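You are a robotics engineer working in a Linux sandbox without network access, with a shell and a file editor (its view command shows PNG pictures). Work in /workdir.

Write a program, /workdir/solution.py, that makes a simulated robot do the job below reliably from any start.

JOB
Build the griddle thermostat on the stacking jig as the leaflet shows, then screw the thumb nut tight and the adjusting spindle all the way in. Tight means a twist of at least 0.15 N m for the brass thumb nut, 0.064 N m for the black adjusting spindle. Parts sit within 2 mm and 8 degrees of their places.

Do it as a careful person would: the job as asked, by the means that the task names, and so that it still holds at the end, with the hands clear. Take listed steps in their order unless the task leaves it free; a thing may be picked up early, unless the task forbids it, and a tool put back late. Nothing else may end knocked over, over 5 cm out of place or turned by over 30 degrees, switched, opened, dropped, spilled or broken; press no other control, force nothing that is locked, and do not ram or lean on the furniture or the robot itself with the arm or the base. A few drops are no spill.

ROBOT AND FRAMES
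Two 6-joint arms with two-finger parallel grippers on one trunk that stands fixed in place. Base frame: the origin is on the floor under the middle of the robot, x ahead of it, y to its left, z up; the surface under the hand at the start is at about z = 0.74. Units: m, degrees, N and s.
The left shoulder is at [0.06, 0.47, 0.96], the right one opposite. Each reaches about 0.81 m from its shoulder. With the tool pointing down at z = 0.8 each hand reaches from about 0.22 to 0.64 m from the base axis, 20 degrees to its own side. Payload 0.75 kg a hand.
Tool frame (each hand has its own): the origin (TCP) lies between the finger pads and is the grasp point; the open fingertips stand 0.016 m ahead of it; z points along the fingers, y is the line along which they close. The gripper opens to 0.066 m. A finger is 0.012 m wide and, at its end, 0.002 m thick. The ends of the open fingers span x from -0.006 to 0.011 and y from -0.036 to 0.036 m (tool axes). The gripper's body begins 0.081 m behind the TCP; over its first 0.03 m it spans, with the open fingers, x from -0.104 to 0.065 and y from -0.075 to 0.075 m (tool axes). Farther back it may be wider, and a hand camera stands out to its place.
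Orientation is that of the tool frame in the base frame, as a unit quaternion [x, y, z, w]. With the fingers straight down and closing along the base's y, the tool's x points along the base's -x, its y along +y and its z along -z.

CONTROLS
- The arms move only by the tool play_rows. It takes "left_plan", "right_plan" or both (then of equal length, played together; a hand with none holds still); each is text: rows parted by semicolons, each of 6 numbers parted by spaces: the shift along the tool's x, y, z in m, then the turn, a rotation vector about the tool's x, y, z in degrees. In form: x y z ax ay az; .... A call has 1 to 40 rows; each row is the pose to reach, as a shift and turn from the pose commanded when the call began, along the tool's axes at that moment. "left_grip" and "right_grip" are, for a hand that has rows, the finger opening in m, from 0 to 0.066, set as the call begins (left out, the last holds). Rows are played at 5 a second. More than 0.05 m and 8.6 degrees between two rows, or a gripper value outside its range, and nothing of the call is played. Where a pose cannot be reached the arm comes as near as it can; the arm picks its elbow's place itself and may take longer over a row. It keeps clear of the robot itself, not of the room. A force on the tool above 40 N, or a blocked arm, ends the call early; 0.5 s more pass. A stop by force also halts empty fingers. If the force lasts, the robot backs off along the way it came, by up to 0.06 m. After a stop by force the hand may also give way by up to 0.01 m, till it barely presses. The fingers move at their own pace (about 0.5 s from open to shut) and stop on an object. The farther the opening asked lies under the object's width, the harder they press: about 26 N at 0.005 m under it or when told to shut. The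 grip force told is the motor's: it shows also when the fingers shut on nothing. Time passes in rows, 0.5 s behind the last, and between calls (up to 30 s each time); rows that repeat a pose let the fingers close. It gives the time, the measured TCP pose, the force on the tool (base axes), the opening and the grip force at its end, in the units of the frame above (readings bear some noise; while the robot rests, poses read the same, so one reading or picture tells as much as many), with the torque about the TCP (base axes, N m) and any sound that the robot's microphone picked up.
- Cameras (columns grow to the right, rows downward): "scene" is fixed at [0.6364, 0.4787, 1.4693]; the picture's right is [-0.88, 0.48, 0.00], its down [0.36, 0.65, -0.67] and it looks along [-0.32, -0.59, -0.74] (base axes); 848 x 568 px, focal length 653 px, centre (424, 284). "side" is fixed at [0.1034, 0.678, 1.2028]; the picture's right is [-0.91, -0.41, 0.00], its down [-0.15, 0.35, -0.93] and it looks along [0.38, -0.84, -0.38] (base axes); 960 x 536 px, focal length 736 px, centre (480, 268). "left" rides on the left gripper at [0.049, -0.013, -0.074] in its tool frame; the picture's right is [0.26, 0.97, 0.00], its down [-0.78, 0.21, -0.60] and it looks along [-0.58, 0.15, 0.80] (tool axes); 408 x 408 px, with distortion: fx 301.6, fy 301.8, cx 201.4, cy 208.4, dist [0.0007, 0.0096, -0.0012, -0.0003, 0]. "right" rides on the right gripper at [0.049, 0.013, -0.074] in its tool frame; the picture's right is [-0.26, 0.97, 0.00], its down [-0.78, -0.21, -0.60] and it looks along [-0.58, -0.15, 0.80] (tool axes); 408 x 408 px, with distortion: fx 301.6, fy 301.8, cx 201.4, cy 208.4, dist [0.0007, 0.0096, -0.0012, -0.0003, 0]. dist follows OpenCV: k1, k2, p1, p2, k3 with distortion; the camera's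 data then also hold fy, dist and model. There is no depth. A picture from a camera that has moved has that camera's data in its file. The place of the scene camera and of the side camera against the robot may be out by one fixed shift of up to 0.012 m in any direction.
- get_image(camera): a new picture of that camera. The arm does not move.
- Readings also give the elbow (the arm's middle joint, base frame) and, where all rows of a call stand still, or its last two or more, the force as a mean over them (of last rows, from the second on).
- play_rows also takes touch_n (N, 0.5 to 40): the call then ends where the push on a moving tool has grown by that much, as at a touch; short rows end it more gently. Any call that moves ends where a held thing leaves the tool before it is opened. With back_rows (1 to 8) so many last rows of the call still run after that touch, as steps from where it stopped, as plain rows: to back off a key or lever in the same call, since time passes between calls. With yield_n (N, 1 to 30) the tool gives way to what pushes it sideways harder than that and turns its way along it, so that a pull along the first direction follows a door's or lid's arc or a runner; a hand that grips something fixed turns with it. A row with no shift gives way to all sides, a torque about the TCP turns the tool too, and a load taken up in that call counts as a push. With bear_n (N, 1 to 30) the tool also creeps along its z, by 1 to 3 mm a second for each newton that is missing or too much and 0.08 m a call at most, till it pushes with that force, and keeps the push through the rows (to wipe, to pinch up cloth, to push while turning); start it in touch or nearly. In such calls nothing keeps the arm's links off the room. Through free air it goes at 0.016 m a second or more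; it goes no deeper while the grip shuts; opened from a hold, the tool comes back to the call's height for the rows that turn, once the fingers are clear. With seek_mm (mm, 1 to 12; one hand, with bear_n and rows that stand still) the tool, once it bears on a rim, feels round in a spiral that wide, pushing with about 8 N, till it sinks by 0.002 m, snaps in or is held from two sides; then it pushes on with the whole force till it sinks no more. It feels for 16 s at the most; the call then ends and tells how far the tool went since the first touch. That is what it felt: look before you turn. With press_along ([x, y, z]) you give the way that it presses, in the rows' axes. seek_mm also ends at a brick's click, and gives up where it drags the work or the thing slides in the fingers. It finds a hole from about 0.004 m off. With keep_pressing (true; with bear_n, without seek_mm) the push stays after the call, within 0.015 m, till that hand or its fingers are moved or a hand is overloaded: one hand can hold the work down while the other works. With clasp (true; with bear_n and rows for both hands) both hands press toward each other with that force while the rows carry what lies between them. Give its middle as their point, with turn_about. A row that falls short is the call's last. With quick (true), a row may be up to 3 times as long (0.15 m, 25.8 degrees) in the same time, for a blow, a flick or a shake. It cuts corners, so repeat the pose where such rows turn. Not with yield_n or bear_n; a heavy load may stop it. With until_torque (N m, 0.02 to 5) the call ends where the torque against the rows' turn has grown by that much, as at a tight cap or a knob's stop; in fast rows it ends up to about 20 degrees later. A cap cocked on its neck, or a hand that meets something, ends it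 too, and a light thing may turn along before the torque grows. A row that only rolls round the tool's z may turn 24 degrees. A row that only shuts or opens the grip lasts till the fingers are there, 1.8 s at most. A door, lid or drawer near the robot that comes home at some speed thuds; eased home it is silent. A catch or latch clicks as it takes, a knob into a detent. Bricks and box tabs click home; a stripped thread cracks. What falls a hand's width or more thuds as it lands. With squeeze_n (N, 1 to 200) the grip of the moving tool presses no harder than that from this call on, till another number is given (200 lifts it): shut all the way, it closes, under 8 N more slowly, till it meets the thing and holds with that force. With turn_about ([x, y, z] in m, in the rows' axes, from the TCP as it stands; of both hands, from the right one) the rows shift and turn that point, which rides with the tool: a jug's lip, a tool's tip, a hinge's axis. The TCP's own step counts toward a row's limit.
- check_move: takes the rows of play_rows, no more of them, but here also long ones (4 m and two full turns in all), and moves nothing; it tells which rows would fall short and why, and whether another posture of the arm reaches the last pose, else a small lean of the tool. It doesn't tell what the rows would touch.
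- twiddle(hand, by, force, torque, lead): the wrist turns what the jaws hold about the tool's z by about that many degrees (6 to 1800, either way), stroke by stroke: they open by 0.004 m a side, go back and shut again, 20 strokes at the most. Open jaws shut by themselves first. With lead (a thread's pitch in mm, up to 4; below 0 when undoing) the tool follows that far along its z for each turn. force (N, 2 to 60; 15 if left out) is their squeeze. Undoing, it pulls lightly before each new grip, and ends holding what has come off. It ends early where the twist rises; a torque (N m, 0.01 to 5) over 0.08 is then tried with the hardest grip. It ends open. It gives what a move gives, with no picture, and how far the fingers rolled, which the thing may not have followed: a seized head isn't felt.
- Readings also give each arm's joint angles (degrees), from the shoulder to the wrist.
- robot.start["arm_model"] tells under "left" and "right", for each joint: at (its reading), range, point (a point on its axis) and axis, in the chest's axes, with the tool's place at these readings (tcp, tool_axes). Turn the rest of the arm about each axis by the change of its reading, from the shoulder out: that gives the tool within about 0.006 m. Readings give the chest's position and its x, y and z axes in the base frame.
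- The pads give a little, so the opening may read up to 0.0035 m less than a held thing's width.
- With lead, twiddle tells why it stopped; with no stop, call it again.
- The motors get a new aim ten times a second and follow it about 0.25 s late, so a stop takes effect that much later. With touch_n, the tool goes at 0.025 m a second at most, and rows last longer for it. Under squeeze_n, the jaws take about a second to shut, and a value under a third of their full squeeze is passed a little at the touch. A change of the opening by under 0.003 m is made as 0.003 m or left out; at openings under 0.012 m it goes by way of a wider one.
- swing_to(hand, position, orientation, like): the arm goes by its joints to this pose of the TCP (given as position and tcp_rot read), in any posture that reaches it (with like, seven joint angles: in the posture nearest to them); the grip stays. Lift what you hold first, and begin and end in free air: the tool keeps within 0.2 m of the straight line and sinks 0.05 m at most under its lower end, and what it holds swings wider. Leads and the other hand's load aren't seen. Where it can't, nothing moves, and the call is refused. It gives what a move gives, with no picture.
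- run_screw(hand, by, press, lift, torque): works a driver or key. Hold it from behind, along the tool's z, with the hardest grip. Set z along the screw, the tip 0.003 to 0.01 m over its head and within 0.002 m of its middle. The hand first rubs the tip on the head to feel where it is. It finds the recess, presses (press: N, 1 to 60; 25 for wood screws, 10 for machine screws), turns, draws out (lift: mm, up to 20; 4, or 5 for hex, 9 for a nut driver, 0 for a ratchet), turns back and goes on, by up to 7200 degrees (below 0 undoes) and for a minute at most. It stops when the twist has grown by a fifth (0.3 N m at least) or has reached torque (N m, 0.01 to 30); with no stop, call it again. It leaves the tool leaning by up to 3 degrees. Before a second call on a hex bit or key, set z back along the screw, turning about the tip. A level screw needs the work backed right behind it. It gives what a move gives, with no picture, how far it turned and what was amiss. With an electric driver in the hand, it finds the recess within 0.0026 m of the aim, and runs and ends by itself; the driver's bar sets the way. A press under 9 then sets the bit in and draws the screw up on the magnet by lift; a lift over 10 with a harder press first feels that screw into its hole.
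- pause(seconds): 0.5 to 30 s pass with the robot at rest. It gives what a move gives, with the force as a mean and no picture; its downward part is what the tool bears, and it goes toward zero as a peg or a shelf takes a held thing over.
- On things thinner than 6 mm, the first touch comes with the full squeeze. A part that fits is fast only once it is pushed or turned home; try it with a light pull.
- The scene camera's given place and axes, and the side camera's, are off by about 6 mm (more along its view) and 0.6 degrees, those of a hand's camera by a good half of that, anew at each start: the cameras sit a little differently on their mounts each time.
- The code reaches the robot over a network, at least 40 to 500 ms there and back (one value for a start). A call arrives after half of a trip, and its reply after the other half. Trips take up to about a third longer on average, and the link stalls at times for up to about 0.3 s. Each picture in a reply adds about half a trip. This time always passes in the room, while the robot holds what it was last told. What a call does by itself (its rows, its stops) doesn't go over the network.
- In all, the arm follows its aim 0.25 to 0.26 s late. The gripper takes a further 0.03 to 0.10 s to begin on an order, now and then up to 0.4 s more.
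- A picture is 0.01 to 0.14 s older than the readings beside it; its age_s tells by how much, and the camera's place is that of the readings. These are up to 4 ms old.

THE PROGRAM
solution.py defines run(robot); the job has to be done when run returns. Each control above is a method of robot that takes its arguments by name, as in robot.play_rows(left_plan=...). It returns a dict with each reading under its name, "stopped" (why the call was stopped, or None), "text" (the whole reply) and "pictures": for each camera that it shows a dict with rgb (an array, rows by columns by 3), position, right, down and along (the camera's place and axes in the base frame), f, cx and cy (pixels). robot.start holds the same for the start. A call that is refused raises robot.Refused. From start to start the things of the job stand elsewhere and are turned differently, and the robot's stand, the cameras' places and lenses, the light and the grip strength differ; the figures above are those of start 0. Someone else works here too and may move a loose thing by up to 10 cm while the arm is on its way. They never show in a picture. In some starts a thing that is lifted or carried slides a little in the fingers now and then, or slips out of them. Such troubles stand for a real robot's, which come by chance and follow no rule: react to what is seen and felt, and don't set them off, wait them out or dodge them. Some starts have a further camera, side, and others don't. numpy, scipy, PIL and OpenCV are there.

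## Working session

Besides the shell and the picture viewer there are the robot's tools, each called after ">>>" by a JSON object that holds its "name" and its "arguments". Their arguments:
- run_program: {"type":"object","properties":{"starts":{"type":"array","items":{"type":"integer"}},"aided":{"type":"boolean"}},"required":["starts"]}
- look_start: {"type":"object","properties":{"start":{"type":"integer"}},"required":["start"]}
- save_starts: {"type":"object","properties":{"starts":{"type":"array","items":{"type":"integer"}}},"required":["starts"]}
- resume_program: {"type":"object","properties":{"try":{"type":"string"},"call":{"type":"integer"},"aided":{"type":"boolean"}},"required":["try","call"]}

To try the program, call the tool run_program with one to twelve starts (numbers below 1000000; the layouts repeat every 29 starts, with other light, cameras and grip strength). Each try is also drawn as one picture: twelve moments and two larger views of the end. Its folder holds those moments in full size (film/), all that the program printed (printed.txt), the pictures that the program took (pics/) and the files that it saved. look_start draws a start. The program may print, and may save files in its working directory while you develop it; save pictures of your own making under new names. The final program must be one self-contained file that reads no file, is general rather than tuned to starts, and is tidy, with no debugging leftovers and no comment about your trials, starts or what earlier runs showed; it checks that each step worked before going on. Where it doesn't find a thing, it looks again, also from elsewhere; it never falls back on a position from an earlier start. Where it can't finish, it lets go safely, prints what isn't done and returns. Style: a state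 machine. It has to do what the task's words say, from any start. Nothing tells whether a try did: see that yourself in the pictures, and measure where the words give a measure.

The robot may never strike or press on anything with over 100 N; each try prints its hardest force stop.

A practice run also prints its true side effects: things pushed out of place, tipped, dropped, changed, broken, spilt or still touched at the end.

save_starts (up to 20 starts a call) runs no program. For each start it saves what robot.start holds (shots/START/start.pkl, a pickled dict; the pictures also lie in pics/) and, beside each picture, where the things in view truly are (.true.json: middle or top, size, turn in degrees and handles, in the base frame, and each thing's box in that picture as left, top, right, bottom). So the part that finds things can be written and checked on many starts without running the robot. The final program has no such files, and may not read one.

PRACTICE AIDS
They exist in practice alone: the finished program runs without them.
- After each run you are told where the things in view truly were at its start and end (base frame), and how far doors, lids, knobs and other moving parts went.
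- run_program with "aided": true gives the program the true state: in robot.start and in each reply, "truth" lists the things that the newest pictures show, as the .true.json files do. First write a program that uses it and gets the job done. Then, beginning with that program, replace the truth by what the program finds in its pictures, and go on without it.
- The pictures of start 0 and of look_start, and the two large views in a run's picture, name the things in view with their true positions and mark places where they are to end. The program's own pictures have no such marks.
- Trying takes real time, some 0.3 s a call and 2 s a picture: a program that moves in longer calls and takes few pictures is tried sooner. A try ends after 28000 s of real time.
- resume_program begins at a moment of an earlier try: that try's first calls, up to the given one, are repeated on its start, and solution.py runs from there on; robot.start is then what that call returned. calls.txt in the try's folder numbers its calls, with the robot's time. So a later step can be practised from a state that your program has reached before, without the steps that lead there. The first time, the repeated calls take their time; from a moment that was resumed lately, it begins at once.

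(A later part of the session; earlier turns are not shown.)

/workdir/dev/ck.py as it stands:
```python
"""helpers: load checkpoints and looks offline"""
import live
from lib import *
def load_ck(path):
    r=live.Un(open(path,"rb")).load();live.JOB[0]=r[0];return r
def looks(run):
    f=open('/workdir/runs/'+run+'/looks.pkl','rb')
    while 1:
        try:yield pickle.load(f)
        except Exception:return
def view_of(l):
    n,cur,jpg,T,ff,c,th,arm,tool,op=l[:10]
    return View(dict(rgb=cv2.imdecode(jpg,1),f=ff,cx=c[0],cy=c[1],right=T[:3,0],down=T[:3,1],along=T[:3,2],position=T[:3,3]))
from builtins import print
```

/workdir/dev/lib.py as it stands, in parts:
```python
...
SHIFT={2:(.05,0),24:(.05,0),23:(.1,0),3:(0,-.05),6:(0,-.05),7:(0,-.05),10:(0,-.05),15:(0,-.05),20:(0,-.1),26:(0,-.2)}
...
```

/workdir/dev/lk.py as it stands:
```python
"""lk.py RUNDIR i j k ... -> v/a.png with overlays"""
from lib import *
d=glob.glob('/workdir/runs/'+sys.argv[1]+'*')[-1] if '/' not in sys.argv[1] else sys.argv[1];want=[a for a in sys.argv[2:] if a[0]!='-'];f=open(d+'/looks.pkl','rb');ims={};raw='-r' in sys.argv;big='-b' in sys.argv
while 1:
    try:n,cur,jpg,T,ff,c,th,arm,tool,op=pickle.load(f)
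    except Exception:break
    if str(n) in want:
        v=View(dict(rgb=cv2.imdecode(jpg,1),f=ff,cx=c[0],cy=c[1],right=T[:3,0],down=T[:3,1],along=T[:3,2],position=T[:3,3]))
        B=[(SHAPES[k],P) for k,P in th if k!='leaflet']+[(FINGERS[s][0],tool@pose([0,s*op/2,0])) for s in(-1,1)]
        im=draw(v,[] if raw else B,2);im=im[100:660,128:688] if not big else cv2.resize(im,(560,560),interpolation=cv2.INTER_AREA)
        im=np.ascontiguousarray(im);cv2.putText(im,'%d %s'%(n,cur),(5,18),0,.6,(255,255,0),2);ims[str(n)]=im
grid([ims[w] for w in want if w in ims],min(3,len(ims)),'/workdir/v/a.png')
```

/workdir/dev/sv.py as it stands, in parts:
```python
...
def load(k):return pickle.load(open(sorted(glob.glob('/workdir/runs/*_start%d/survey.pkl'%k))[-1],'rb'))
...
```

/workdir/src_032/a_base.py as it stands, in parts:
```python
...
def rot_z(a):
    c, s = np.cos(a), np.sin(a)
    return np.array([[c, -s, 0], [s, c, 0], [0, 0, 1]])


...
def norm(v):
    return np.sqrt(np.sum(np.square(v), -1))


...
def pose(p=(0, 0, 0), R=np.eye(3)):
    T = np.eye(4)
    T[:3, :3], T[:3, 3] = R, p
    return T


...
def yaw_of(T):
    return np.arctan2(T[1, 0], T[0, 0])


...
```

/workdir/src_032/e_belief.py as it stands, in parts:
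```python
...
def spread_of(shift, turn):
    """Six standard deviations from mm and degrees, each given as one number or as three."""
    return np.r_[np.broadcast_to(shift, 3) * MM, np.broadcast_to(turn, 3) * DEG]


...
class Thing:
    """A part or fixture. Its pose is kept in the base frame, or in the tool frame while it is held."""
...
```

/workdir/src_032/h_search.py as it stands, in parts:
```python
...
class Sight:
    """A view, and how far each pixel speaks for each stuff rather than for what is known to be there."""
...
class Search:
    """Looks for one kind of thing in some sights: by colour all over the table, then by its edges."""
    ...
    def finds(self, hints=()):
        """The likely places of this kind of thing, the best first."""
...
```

```bash
cd /workdir && grep -E "^   find|^== survey" runs/032_start181/log.txt | sed -e 's/ring [^;]*;//g' | cut -c1-420 | awk 'NR<9 || /bridge|in [0-9][0-9]/' | head -50; echo; grep -E "^   find|^== survey" runs/032_start210/log.txt | sed -e 's/ring [^;]*;//g' | cut -c1-420 | awk '/bridge|in [0-9][0-9]/' | head -30
```

```text
== survey_fixtures n2 t2 cpu1 bracket 
   find 1 in 18 : jig [492.5 -76.1 759.9] y-90 t0 3.1s
   find 1 in 18 : leaflet [699.2 -57.0 872.7] y-89 t0 1.0s
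   find 2 in 18 : rack [473.7 124.0 749.0] y-90 t0; tray [491.3 -280.7 755.3] y-90 t0 4.4s
== survey_parts n71 t173 cpu18 bracket 
   find 11 in 22 : copper [308.5 -66.5 747.4] y5 t3; brass [474.3 132.6 763.1] y-90 t0;  bimetal [432.4 126.2 762.2] y-91 t0;   tube [283.7 -411.2 753.2] y0 t4; spindle [460.1 -84.9 756.5] y-50 t102; nut [352.0 -316.8 746.7] y27 t0 29.0s
   find 2 in 25 : bracket [229.4 -334.4 762.1] y-94 t0 7.7s
   find 1 in 28 :  1.9s
   find 1 in 31 :  2.5s
   find 1 in 33 :  4.4s
   find 1 in 35 :  1.8s
== survey_parts n544 t1091 cpu117 bridge 
   find 3 in 16 : nut [351.5 -316.7 746.6] y-1 t0; spindle [432.6 -78.6 749.3] y115 t67 5.5s
   find 1 in 19 :  2.3s
   find 1 in 22 :  2.1s
   find 1 in 25 :  2.2s
   find 1 in 27 :  2.3s
   find 1 in 30 :  2.7s
== survey_parts n653 t1340 cpu145 bridge 
   find 3 in 16 : nut [351.3 -316.7 746.6] y3 t0; spindle [432.6 -78.6 749.3] y116 t67 6.3s
   find 1 in 19 :  2.1s
   find 1 in 22 :  1.7s
   find 1 in 25 : bridge [297.3 536.1 749.4] y1 t107 2.4s
== survey_parts n760 t1588 cpu167 bridge 
   find 3 in 16 : nut [351.2 -316.8 746.5] y3 t0; spindle [432.6 -78.5 749.3] y115 t67 7.8s
   find 1 in 19 :  1.4s
   find 1 in 22 :  2.2s
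   find 1 in 25 :  2.3s
   find 1 in 27 :  2.4s
   find 1 in 29 :  2.9s
== survey_parts n860 t1810 cpu196 bridge 
   find 3 in 16 : nut [351.4 -316.8 746.6] y-3 t0; spindle [432.8 -78.6 749.3] y116 t67 7.1s
   find 1 in 19 :  2.1s
   find 1 in 22 :  2.5s
   find 1 in 25 :  2.5s
   find 1 in 26 :  3.0s
   find 1 in 29 :  2.5s

   find 1 in 18 : jig [494.4 -77.9 760.2] y-90 t0 3.2s
   find 1 in 18 : leaflet [701.0 -61.9 872.9] y-89 t0 1.0s
   find 2 in 18 : rack [475.1 122.7 749.5] y-90 t0; tray [493.0 -282.5 755.3] y-90 t0 3.4s
   find 11 in 22 : copper [310.0 -67.7 746.1] y5 t4;   brass [475.6 131.0 763.8] y-91 t0; bimetal [433.7 124.7 762.7] y-91 t0; tube [286.5 -412.6 753.0] y-3 t0; spindle [461.5 -86.4 756.4] y23 t103; nut [353.3 -318.3 746.5] y-18 t0; ring [448.1 -447.1 745.0] y-2 t13 31.7s
   find 2 in 24 : bracket [231.5 -336.6 762.2] y-94 t0 6.0s
   find 1 in 27 :  4.5s
   find 1 in 30 :  3.3s
   find 1 in 32 :  3.8s
   find 1 in 34 :  5.2s
== survey_parts n576 t1378 cpu125 bridge 
   find 3 in 16 : nut [353.5 -317.8 746.5] y-12 t0; spindle [431.1 -121.2 749.4] y88 t67 6.3s
   find 1 in 19 :  2.1s
   find 1 in 22 :  1.6s
   find 1 in 25 :  2.7s
   find 1 in 27 :  2.4s
   find 1 in 30 :  3.5s
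== survey_parts n683 t1674 cpu154 bridge 
   find 3 in 16 : nut [353.3 -318.0 746.5] y1 t0; spindle [431.3 -121.5 749.4] y88 t67 5.4s
   find 1 in 19 :  2.4s
   find 1 in 22 :  1.6s
   find 1 in 25 :  3.2s
   find 1 in 28 :  3.3s
   find 1 in 29 : bridge [493.2 -287.8 758.5] y-78 t43 3.4s
   find 1 in 2 : bridge [493.3 -287.8 758.3] y-78 t42 0.6s
```

```bash
cd /workdir && head -22 runs/032_start155/log.txt | cut -c1-700; cd dev; python3 - <<'E'
from ck import *
n=0
for l in looks('032_start155'):
    if l[1] not in('survey_fixtures','survey_parts'):break
    print(l[0],l[1][7],l[7][0],len(l[6]),end='; ')
E
python3 lk.py 032_start155 190 191 196 199 207 209 -b
```

```text
== start n0 t0 cpu1 bracket 
== survey_fixtures n2 t2 cpu1 bracket 
   find 1 in 18 : jig [493.2 -76.8 759.9] y-90 t0 2.6s
   find 1 in 18 : leaflet [765.9 -76.5 872.8] y-96 t0 0.9s
   find 2 in 18 : tray [473.9 111.7 755.5] y180 t1 4.3s
   find 1 in 21 :  1.7s
   find 1 in 24 :  2.0s
   shifts ['[-15.4 -7.5 -6.0]', '[-2.7 -2.2 -3.4]'] bases ['[-6.8 -2.9 2.3]', '[4.8 1.9 2.9]']
== survey_parts n93 t217 cpu23 bracket 
   find 11 in 26 : copper [515.8 127.2 761.0] y-90 t2; nut [539.4 -164.4 746.5] y-23 t0; ring [391.8 -13.9 745.4] y3 t2; tube [335.8 -57.4 753.9] y0 t0; brass [474.6 132.6 751.7] y-89 t176; bimetal [432.1 126.0 753.7] y-91 t180; spindle [430.0 -391.2 749.2] y34 t67 41.3s
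   find 4 in 29 : ring [278.6 -286.2 745.3] y-4 t2 30.1s
   find 3 in 32 :  16.7s
   find 3 in 35 : bracket [592.6 40.7 762.2] y-128 t0; bridge [503.8 -269.2 751.6] y-72 t169 20.5s
   find 1 in 38 :  3.4s
   find 1 in 41 :  3.4s
== choose n152 t449 cpu152 bracket 
== locate n152 t449 cpu152 bracket bracket
    look 120 r cam [-0.1 0.3 -0.2 -0.0 -0.0 0.0] part [0.0 0.0 0.0 0.0 0.0 0.0] 
    look 121 r cam [-0.4 0.1 -0.0 -0.0 0.0 0.1] part [0.0 0.0 0.0 0.0 0.0 0.0] 
     finds [592.4 40.5 762.0] y-127 t0 c0.73 e0.71 w1.04 | [592.1 40.5 763.3] y-127 t1 c0.70 e0.65 w0.97 | [592.6 40.9 762.2] y-127 t2 c0.74 e0.62 w0.93
   find 1 in 2 : bracket [592.4 40.5 762.0] y-127 t0 0.8s
    look 122 r cam [-0.1 0.1 0.1 -0.0 -0.1 0.0] part [0.0 0.0 0.0 0.0 0.0 0.0] 
0 f r 1; 1 f r 1; 2 f l 1; 3 f r 1; 4 f r 1; 5 f r 1; 6 f l 1; 7 f l 1; 8 f r 1; 9 f r 1; 10 f l 1; 11 f l 1; 12 f l 1; 13 f l 1; 14 f l 1; 15 f l 1; 16 f l 1; 17 f l 1; 18 f r 1; 19 f r 1; 20 f r 1; 21 f r 1; 22 f r 1; 23 f r 1; 24 f r 1; 25 f r 1; 26 f r 1; 27 f l 1; 28 f l 1; 29 f l 1; 30 f l 3; 31 f l 3; 32 f l 3; 33 f r 3; 34 f r 3; 35 f l 3; 36 f l 3; 37 f r 3; 38 f l 3; 39 f l 3; 40 f l 3; 41 f l 3; 42 f l 3; 43 f l 3; 44 f r 3; 45 f r 3; 46 f r 3; 47 f r 3; 48 f r 3; 49 f r 3; 50 f r 3; 51 f r 3; 52 f r 3; 53 f l 3; 54 f l 3; 55 f l 3; 56 f l 3; 57 f l 3; 58 f l 3; 59 f r 3; 60 f r 3; 61 f l 3; 62 p r 3; 63 p r 3; 64 p r 10; 65 p r 10; 66 p r 10; 67 p l 11; 68 p l 11; 69 p l 11; 70 p l 11; 71 p l 11; 72 p l 11; 73 p l 13; 74 p r 13; 75 p l 13; 76 p l 13; 77 p r 13; 78 p r 13; 79 p l 13; 80 p l 13; 81 p l 13; 82 p l 13; 83 p l 13; 84 p l 13; 85 p r 13; 86 p r 13; 87 p r 13; 88 p r 13; 89 p r 13; 90 p r 13; 91 p r 13; 92 p r 13; 93 p r 13; 94 p l 13; 95 p l 13; 96 p l 13; 97 p l 13; 98 p l 13; 99 p l 13; 100 p r 13; 101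 p r 13; 102 p l 13; 103 p r 13; 104 p r 13; 105 p r 13; 106 p r 13; 107 p r 13; 108 p l 13; 109 p l 13; 110 p l 13; 111 p l 13; 112 p l 13; 113 p l 13; 114 p l 13; 115 p r 13; 116 p l 13; 117 p l 13; 118 p r 13; 119 p r 13; 
```

View /workdir/v/a.png

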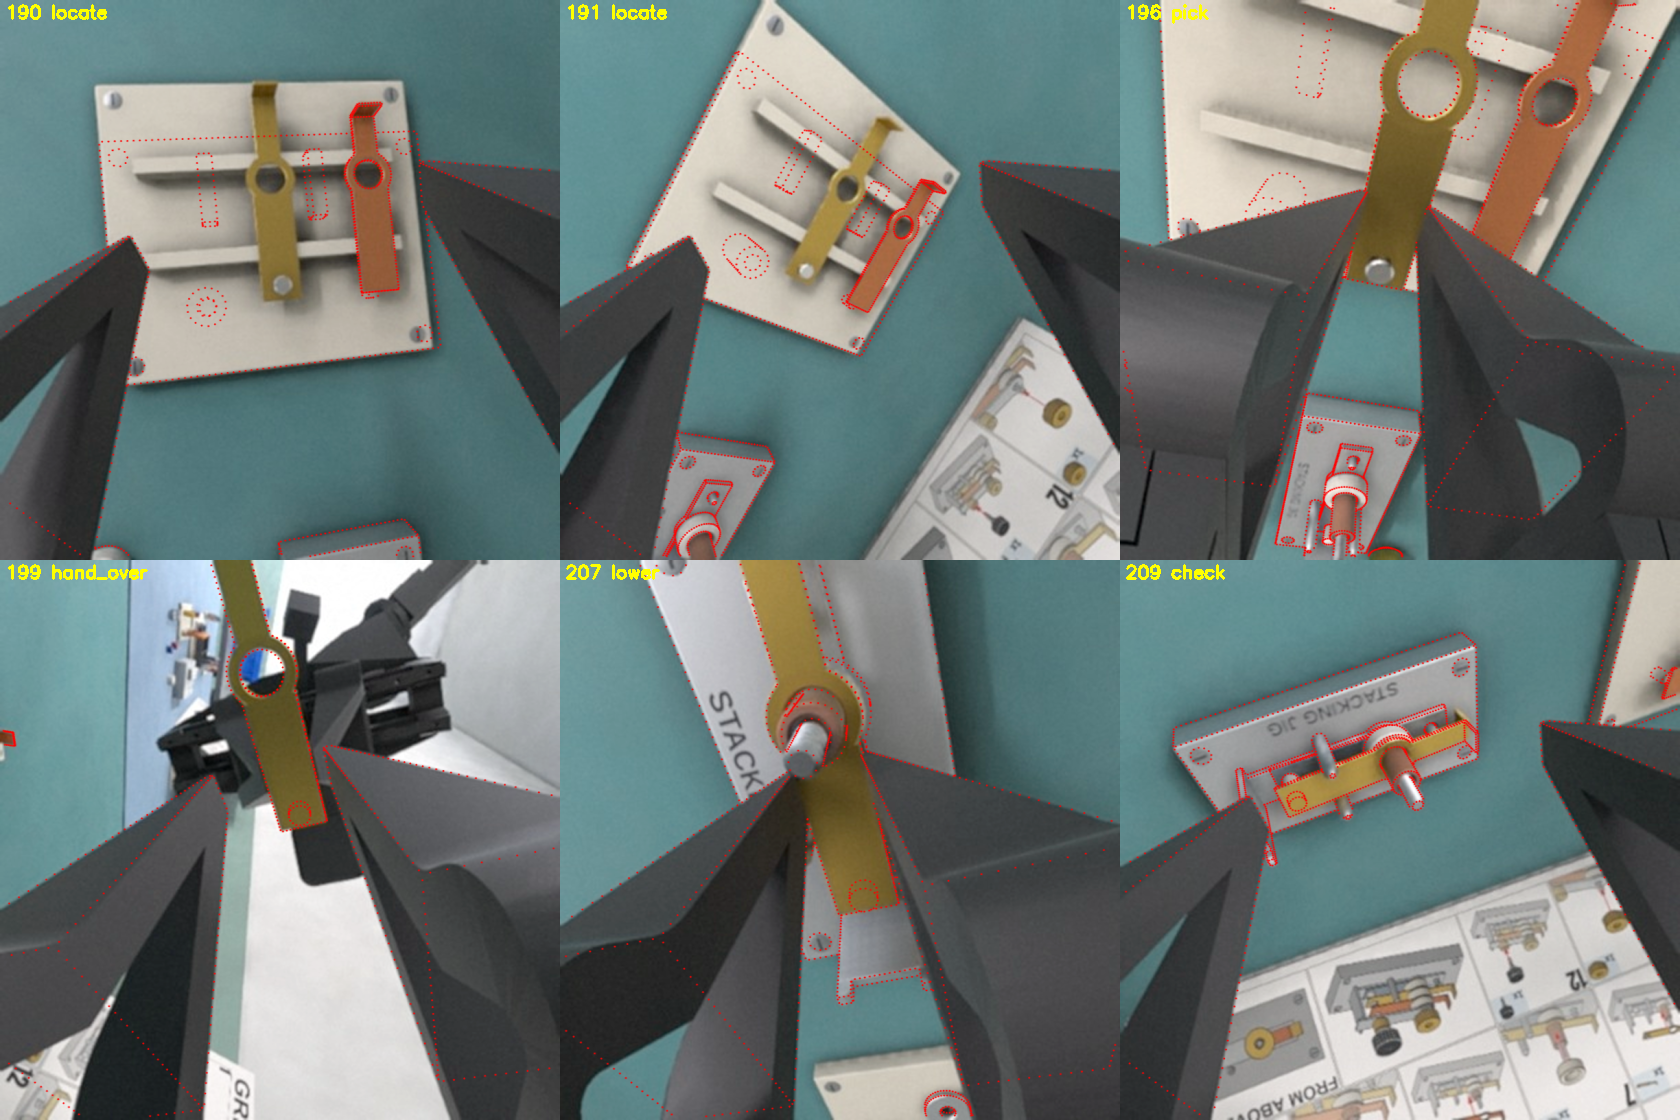

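```bash
cd /workdir/dev && cat > bm.py <<'E'
"""offline benchmark helpers: recorded survey shots -> fake bench"""
from ck import *
class FShot:
    def __init__(s,l):s.l=l;s.view=view_of(l);s.jigs=None
class FBench(Bench):
    def __init__(s,things,seed=1):
        class B:
            def add(b,t,sig):s.things.append(t);return t
        s.things=things;s.belief=B();s.random=np.random.default_rng(seed)
    def sights(s,shots):
        out=[]
        for sh in shots:
            tool,op=sh.l[8],sh.l[9]
            F=[(x,tool@pose([0,side*op/2,0]),None) for side,xs in FINGERS.items() for x in xs]
            out.append(Sight(sh.view,[PLATFORM]+[(t.shape,t.T,t) for t in s.things]+F))
        return out
def runs(lo='026'):
    return [os.path.basename(d) for d in sorted(glob.glob('/workdir/runs/0*')) if os.path.basename(d)>=lo and os.path.exists(d+'/looks.pkl')]
def cache(run):
    p='/tmp/bm_%s.pkl'%run
    if not os.path.exists(p):
        A=[]
        for l in looks(run):
            if l[1] not in('survey_fixtures','survey_parts'):break
            A.append(l)
        one=[l for l in A if len(l[6])==1][-18:]
        key=lambda l:l[2].tobytes()[:4000]
        lastof={}
        for l in A:lastof[key(l)]=l
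        order=list(dict.fromkeys(key(l) for l in A))
        first=[lastof[key(l)] for l in one]
        rest=[lastof[k] for k in order if k not in set(map(key,one))]
        pickle.dump((one,first,rest,A[-1][6]),open(p,'wb'))
    return pickle.load(open(p,'rb'))
def lay(run):return int(run.split('start')[1])%29
def true_fix(run,jigT):
    off=np.r_[SHIFT.get(lay(run),(0,0)),0];Rm=rot_z(-np.pi/2)
    d=jigT[:3,3]-(np.array([0.492,-0.008,0.754])+off);d[2]=0
    return {n:pose(p+off+d,Rm) for n,p in(('rack',(0.472,0.176,0.74)),('tray',(0.492,-0.230,0.74)))},d
E
cat > t45.py <<'E'
"""fixture search on recorded shots"""
from bm import *
R=[r for r in runs() if len(sys.argv)<3 or any(a in r for a in sys.argv[2:])]
part=sys.argv[1]
if '/' in part:R=R[int(part[0])::int(part[2])]
for run in R:
    try:one,first,rest,th=cache(run)
    except Exception as e:print(run,'skip');continue
    shots=[FShot(l) for l in one];jig=one[-1][6][0][1]
    things=[Thing('jig',jig)]+[Thing(k,T) for k,T in th if k=='leaflet']
    tf,_=true_fix(run,jig);s=run
    B=FBench(things);S=B.sights(shots)
    for kind in('tray','rack'):
        F=Search(kind,S,things,B.random).finds()
        ok=lambda f:norm(gap(f.T,tf[kind])/spread_of(5,4))<1
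        g=[f for f in F if ok(f)][:1];b=[f for f in F if not ok(f)][:1]
        d=lambda f:'c%.2f e%.2f w%.2f'%(f.colour,f.edges,f.worth)
        s+=' | %s %s vs %s'%(kind,d(g[0]) if g else 'NONE',(d(b[0])+' y%.0f,%.0f'%(b[0].T[1,3]*1e3,yaw_of(b[0].T)/DEG)) if b else '-')
    print(s,flush=True)
E
export OPENBLAS_NUM_THREADS=1; (python3 t45.py 0/2 > /tmp/f0.txt 2>&1 &  python3 t45.py 1/2 > /tmp/f1.txt 2>&1; wait); sort /tmp/f0.txt /tmp/f1.txt | sed -e 's/_start/:/'
```

```text
                                                         ~^^^^^^^^^^^^
                                                         ~^^^^^^^^^^^^
       ^^^^^^^^^^
       ^^^^^^^^^^
    F=Search(kind,S,things,B.random).finds()
    F=Search(kind,S,things,B.random).finds()
    if JOB[0].cur=='locate':L('     finds',' | '.join('%s y%.0f t%.0f c%.2f e%.2f w%.2f'%(V(apply(f.T,s.shape.centre)*1e3),yaw_of(f.T)/DEG,tilt_of(f.T)/DEG,f.colour,f.edges,f.worth) for f in F[:3]))
    if JOB[0].cur=='locate':L('     finds',' | '.join('%s y%.0f t%.0f c%.2f e%.2f w%.2f'%(V(apply(f.T,s.shape.centre)*1e3),yaw_of(f.T)/DEG,tilt_of(f.T)/DEG,f.colour,f.edges,f.worth) for f in F[:3]))
    o=getattr(cls,name);setattr(cls,name,lambda s,*a,**k:f(o,s,*a,**k))
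    o=getattr(cls,name);setattr(cls,name,lambda s,*a,**k:f(o,s,*a,**k))
  File "/workdir/dev/live.py", line 26, in <lambda>
  File "/workdir/dev/live.py", line 26, in <lambda>
  File "/workdir/dev/live.py", line 47, in finds
  File "/workdir/dev/live.py", line 47, in finds
  File "/workdir/dev/t45.py", line 14, in <module>
  File "/workdir/dev/t45.py", line 14, in <module>
AttributeError: 'NoneType' object has no attribute 'cur'
AttributeError: 'NoneType' object has no attribute 'cur'
Traceback (most recent call last):
Traceback (most recent call last):
```

```bash
cd /workdir/dev && sed -i 's/^from ck import \*/from ck import *\nlive.JOB[0]=type("J",(),dict(cur="",part=None))()/' bm.py && export OPENBLAS_NUM_THREADS=1; time (python3 t45.py 0/2 > /tmp/f0.txt 2>&1 &  python3 t45.py 1/2 > /tmp/f1.txt 2>&1; wait); sort /tmp/f0.txt /tmp/f1.txt | sed -e 's/_start/:/'
```

```text
026:29 | tray c0.85 e0.67 w1.04 vs c0.86 e0.50 w0.87 y-229,90 | rack c0.82 e0.71 w1.07 vs c0.85 e0.53 w0.89 y177,91
026:31 | tray c0.84 e0.70 w1.06 vs c0.85 e0.51 w0.87 y-231,90 | rack c0.77 e0.73 w1.07 vs c0.84 e0.53 w0.89 y175,90
026:33 | tray c0.85 e0.70 w1.06 vs c0.87 e0.54 w0.91 y-229,90 | rack c0.79 e0.73 w1.08 vs c0.86 e0.52 w0.89 y177,90
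026:34 | tray c0.84 e0.68 w1.04 vs c0.86 e0.52 w0.88 y-229,90 | rack c0.76 e0.70 w1.04 vs c0.81 e0.50 w0.85 y177,90
026:37 | tray c0.85 e0.67 w1.03 vs c0.85 e0.53 w0.89 y-234,90 | rack c0.73 e0.71 w1.04 vs c0.79 e0.50 w0.85 y172,90
026:38 | tray NONE vs c0.74 e0.44 w0.77 y165,-180 | rack c0.82 e0.79 w1.15 vs c0.86 e0.58 w0.95 y177,90
026:39 | tray NONE vs c0.66 e0.37 w0.68 y112,-179 | rack c0.75 e0.66 w1.00 vs c0.81 e0.55 w0.90 y125,90
026:55 | tray NONE vs c0.65 e0.33 w0.64 y-37,-0 | rack c0.77 e0.70 w1.04 vs c0.83 e0.51 w0.87 y-25,90
027:59 | tray c0.77 e0.64 w0.99 vs c0.80 e0.49 w0.84 y-224,91 | rack c0.79 e0.76 w1.10 vs c0.82 e0.57 w0.92 y181,91
027:60 | tray c0.86 e0.73 w1.10 vs c0.85 e0.53 w0.90 y-233,90 | rack c0.78 e0.79 w1.13 vs c0.85 e0.54 w0.91 y173,90
027:62 | tray c0.85 e0.72 w1.08 vs c0.86 e0.54 w0.91 y-229,90 | rack c0.81 e0.75 w1.11 vs c0.87 e0.52 w0.89 y176,90
027:67 | tray c0.86 e0.72 w1.09 vs c0.87 e0.52 w0.89 y-230,90 | rack c0.79 e0.81 w1.16 vs c0.84 e0.60 w0.96 y176,90
027:69 | tray c0.85 e0.68 w1.04 vs c0.85 e0.49 w0.85 y-234,90 | rack c0.80 e0.76 w1.12 vs c0.83 e0.59 w0.95 y173,90
027:70 | tray c0.85 e0.62 w0.99 vs c0.86 e0.46 w0.83 y-228,90 | rack c0.79 e0.76 w1.10 vs c0.80 e0.55 w0.91 y176,90
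027:74 | tray c0.85 e0.72 w1.08 vs c0.85 e0.52 w0.89 y-230,90 | rack c0.80 e0.78 w1.13 vs c0.83 e0.56 w0.92 y176,90
027:75 | tray c0.87 e0.73 w1.10 vs c0.86 e0.53 w0.90 y-229,90 | rack NONE vs c0.81 e0.23 w0.58 y180,-2
027:76 | tray c0.85 e0.63 w0.99 vs c0.85 e0.48 w0.85 y-229,90 | rack c0.79 e0.75 w1.09 vs c0.84 e0.54 w0.90 y177,90
027:84 | tray NONE vs c0.61 e0.34 w0.64 y-42,-180 | rack c0.71 e0.57 w0.90 vs c0.77 e0.39 w0.73 y-29,90
028:100 | tray c0.88 e0.74 w1.11 vs c0.88 e0.55 w0.92 y-238,89 | rack NONE vs c0.75 e0.28 w0.62 y-236,179
028:101 | tray c0.87 e0.77 w1.14 vs c0.87 e0.53 w0.90 y-235,89 | rack c0.79 e0.74 w1.09 vs c0.85 e0.51 w0.87 y171,90
028:102 | tray NONE vs c0.72 e0.34 w0.67 y110,-0 | rack c0.76 e0.70 w1.04 vs c0.78 e0.51 w0.86 y122,90
028:106 | tray c0.87 e0.71 w1.08 vs c0.87 e0.55 w0.91 y-230,90 | rack c0.79 e0.74 w1.09 vs c0.85 e0.51 w0.87 y175,90
028:107 | tray NONE vs c0.68 e0.31 w0.63 y85,91 | rack c0.79 e0.70 w1.05 vs c0.85 e0.53 w0.89 y78,91
028:108 | tray c0.85 e0.74 w1.11 vs c0.86 e0.54 w0.91 y-234,90 | rack NONE vs c0.76 e0.35 w0.69 y-233,180
028:110 | tray c0.84 e0.69 w1.05 vs c0.84 e0.53 w0.89 y-230,90 | rack c0.75 e0.67 w1.00 vs c0.79 e0.53 w0.88 y176,90
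028:90 | tray c0.88 e0.71 w1.08 vs c0.87 e0.52 w0.88 y-280,90 | rack c0.80 e0.66 w1.01 vs c0.85 e0.51 w0.88 y124,90
028:93 | tray NONE vs c0.71 e0.30 w0.63 y136,91 | rack c0.80 e0.70 w1.05 vs c0.86 e0.53 w0.89 y128,90
028:94 | tray NONE vs c0.75 e0.39 w0.72 y112,180 | rack c0.81 e0.68 w1.03 vs c0.86 e0.51 w0.87 y124,89
029:104 | tray c0.87 e0.70 w1.06 vs c0.87 e0.53 w0.89 y-231,90 | rack c0.79 e0.75 w1.10 vs c0.84 e0.57 w0.93 y174,90
029:111 | tray c0.85 e0.74 w1.10 vs c0.85 e0.51 w0.88 y-227,90 | rack NONE vs c0.77 e0.24 w0.58 y-225,-180
029:112 | tray c0.82 e0.72 w1.07 vs c0.83 e0.52 w0.87 y-229,90 | rack c0.69 e0.73 w1.05 vs c0.74 e0.55 w0.88 y178,90
029:114 | tray c0.87 e0.75 w1.11 vs c0.88 e0.55 w0.92 y-234,89 | rack c0.80 e0.76 w1.10 vs c0.86 e0.55 w0.91 y172,90
029:115 | tray c0.86 e0.77 w1.13 vs c0.88 e0.54 w0.91 y-229,90 | rack c0.77 e0.75 w1.10 vs c0.77 e0.55 w0.89 y176,90
029:118 | tray c0.85 e0.72 w1.08 vs c0.86 e0.57 w0.93 y-233,90 | rack c0.77 e0.77 w1.11 vs c0.84 e0.56 w0.92 y173,90
029:123 | tray NONE vs c0.75 e0.39 w0.73 y111,180 | rack c0.81 e0.64 w0.99 vs c0.87 e0.50 w0.86 y123,89
029:129 | tray c0.88 e0.73 w1.10 vs c0.88 e0.54 w0.92 y-240,89 | rack NONE vs c0.76 e0.30 w0.64 y-238,-1
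029:95 | tray c0.86 e0.71 w1.07 vs c0.86 e0.57 w0.93 y-236,89 | rack c0.74 e0.73 w1.07 vs c0.80 e0.58 w0.93 y171,90
029:97 | tray NONE vs c0.66 e0.37 w0.69 y110,180 | rack c0.75 e0.65 w0.99 vs c0.81 e0.51 w0.86 y122,89
031:152 | tray NONE vs c0.78 e0.36 w0.70 y110,-1 | rack c0.81 e0.65 w1.00 vs c0.86 e0.48 w0.84 y122,89
032:155 | tray NONE vs c0.66 e0.40 w0.71 y112,180 | rack c0.76 e0.69 w1.03 vs c0.80 e0.54 w0.89 y124,89
032:156 | tray c0.83 e0.70 w1.06 vs c0.84 e0.56 w0.92 y-232,90 | rack c0.78 e0.78 w1.12 vs c0.81 e0.58 w0.93 y174,90
032:157 | tray c0.85 e0.65 w1.01 vs c0.85 e0.48 w0.84 y-228,90 | rack c0.77 e0.77 w1.11 vs c0.80 e0.55 w0.90 y177,90
032:158 | tray c0.89 e0.77 w1.14 vs c0.88 e0.57 w0.93 y-237,89 | rack NONE vs c0.73 e0.33 w0.66 y-235,-1
032:159 | tray c0.88 e0.76 w1.13 vs c0.88 e0.51 w0.88 y-232,90 | rack c0.81 e0.76 w1.12 vs c0.87 e0.54 w0.91 y174,90
032:160 | tray NONE vs c0.69 e0.37 w0.70 y111,180 | rack c0.75 e0.76 w1.10 vs c0.77 e0.58 w0.92 y123,90
032:161 | tray c0.86 e0.69 w1.06 vs c0.86 e0.49 w0.85 y-232,90 | rack c0.81 e0.78 w1.13 vs c0.83 e0.57 w0.92 y174,90
032:162 | tray c0.86 e0.68 w1.04 vs c0.86 e0.50 w0.87 y-228,90 | rack c0.79 e0.71 w1.05 vs c0.84 e0.48 w0.84 y177,90
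032:181 | tray NONE vs c0.75 e0.34 w0.67 y112,180 | rack c0.81 e0.57 w0.92 vs c0.86 e0.47 w0.84 y124,89
032:210 | tray NONE vs c0.74 e0.40 w0.73 y111,179 | rack c0.80 e0.66 w1.01 vs c0.85 e0.52 w0.88 y123,89
real	1m53.985s
user	3m31.008s
sys	0m1.770s
```

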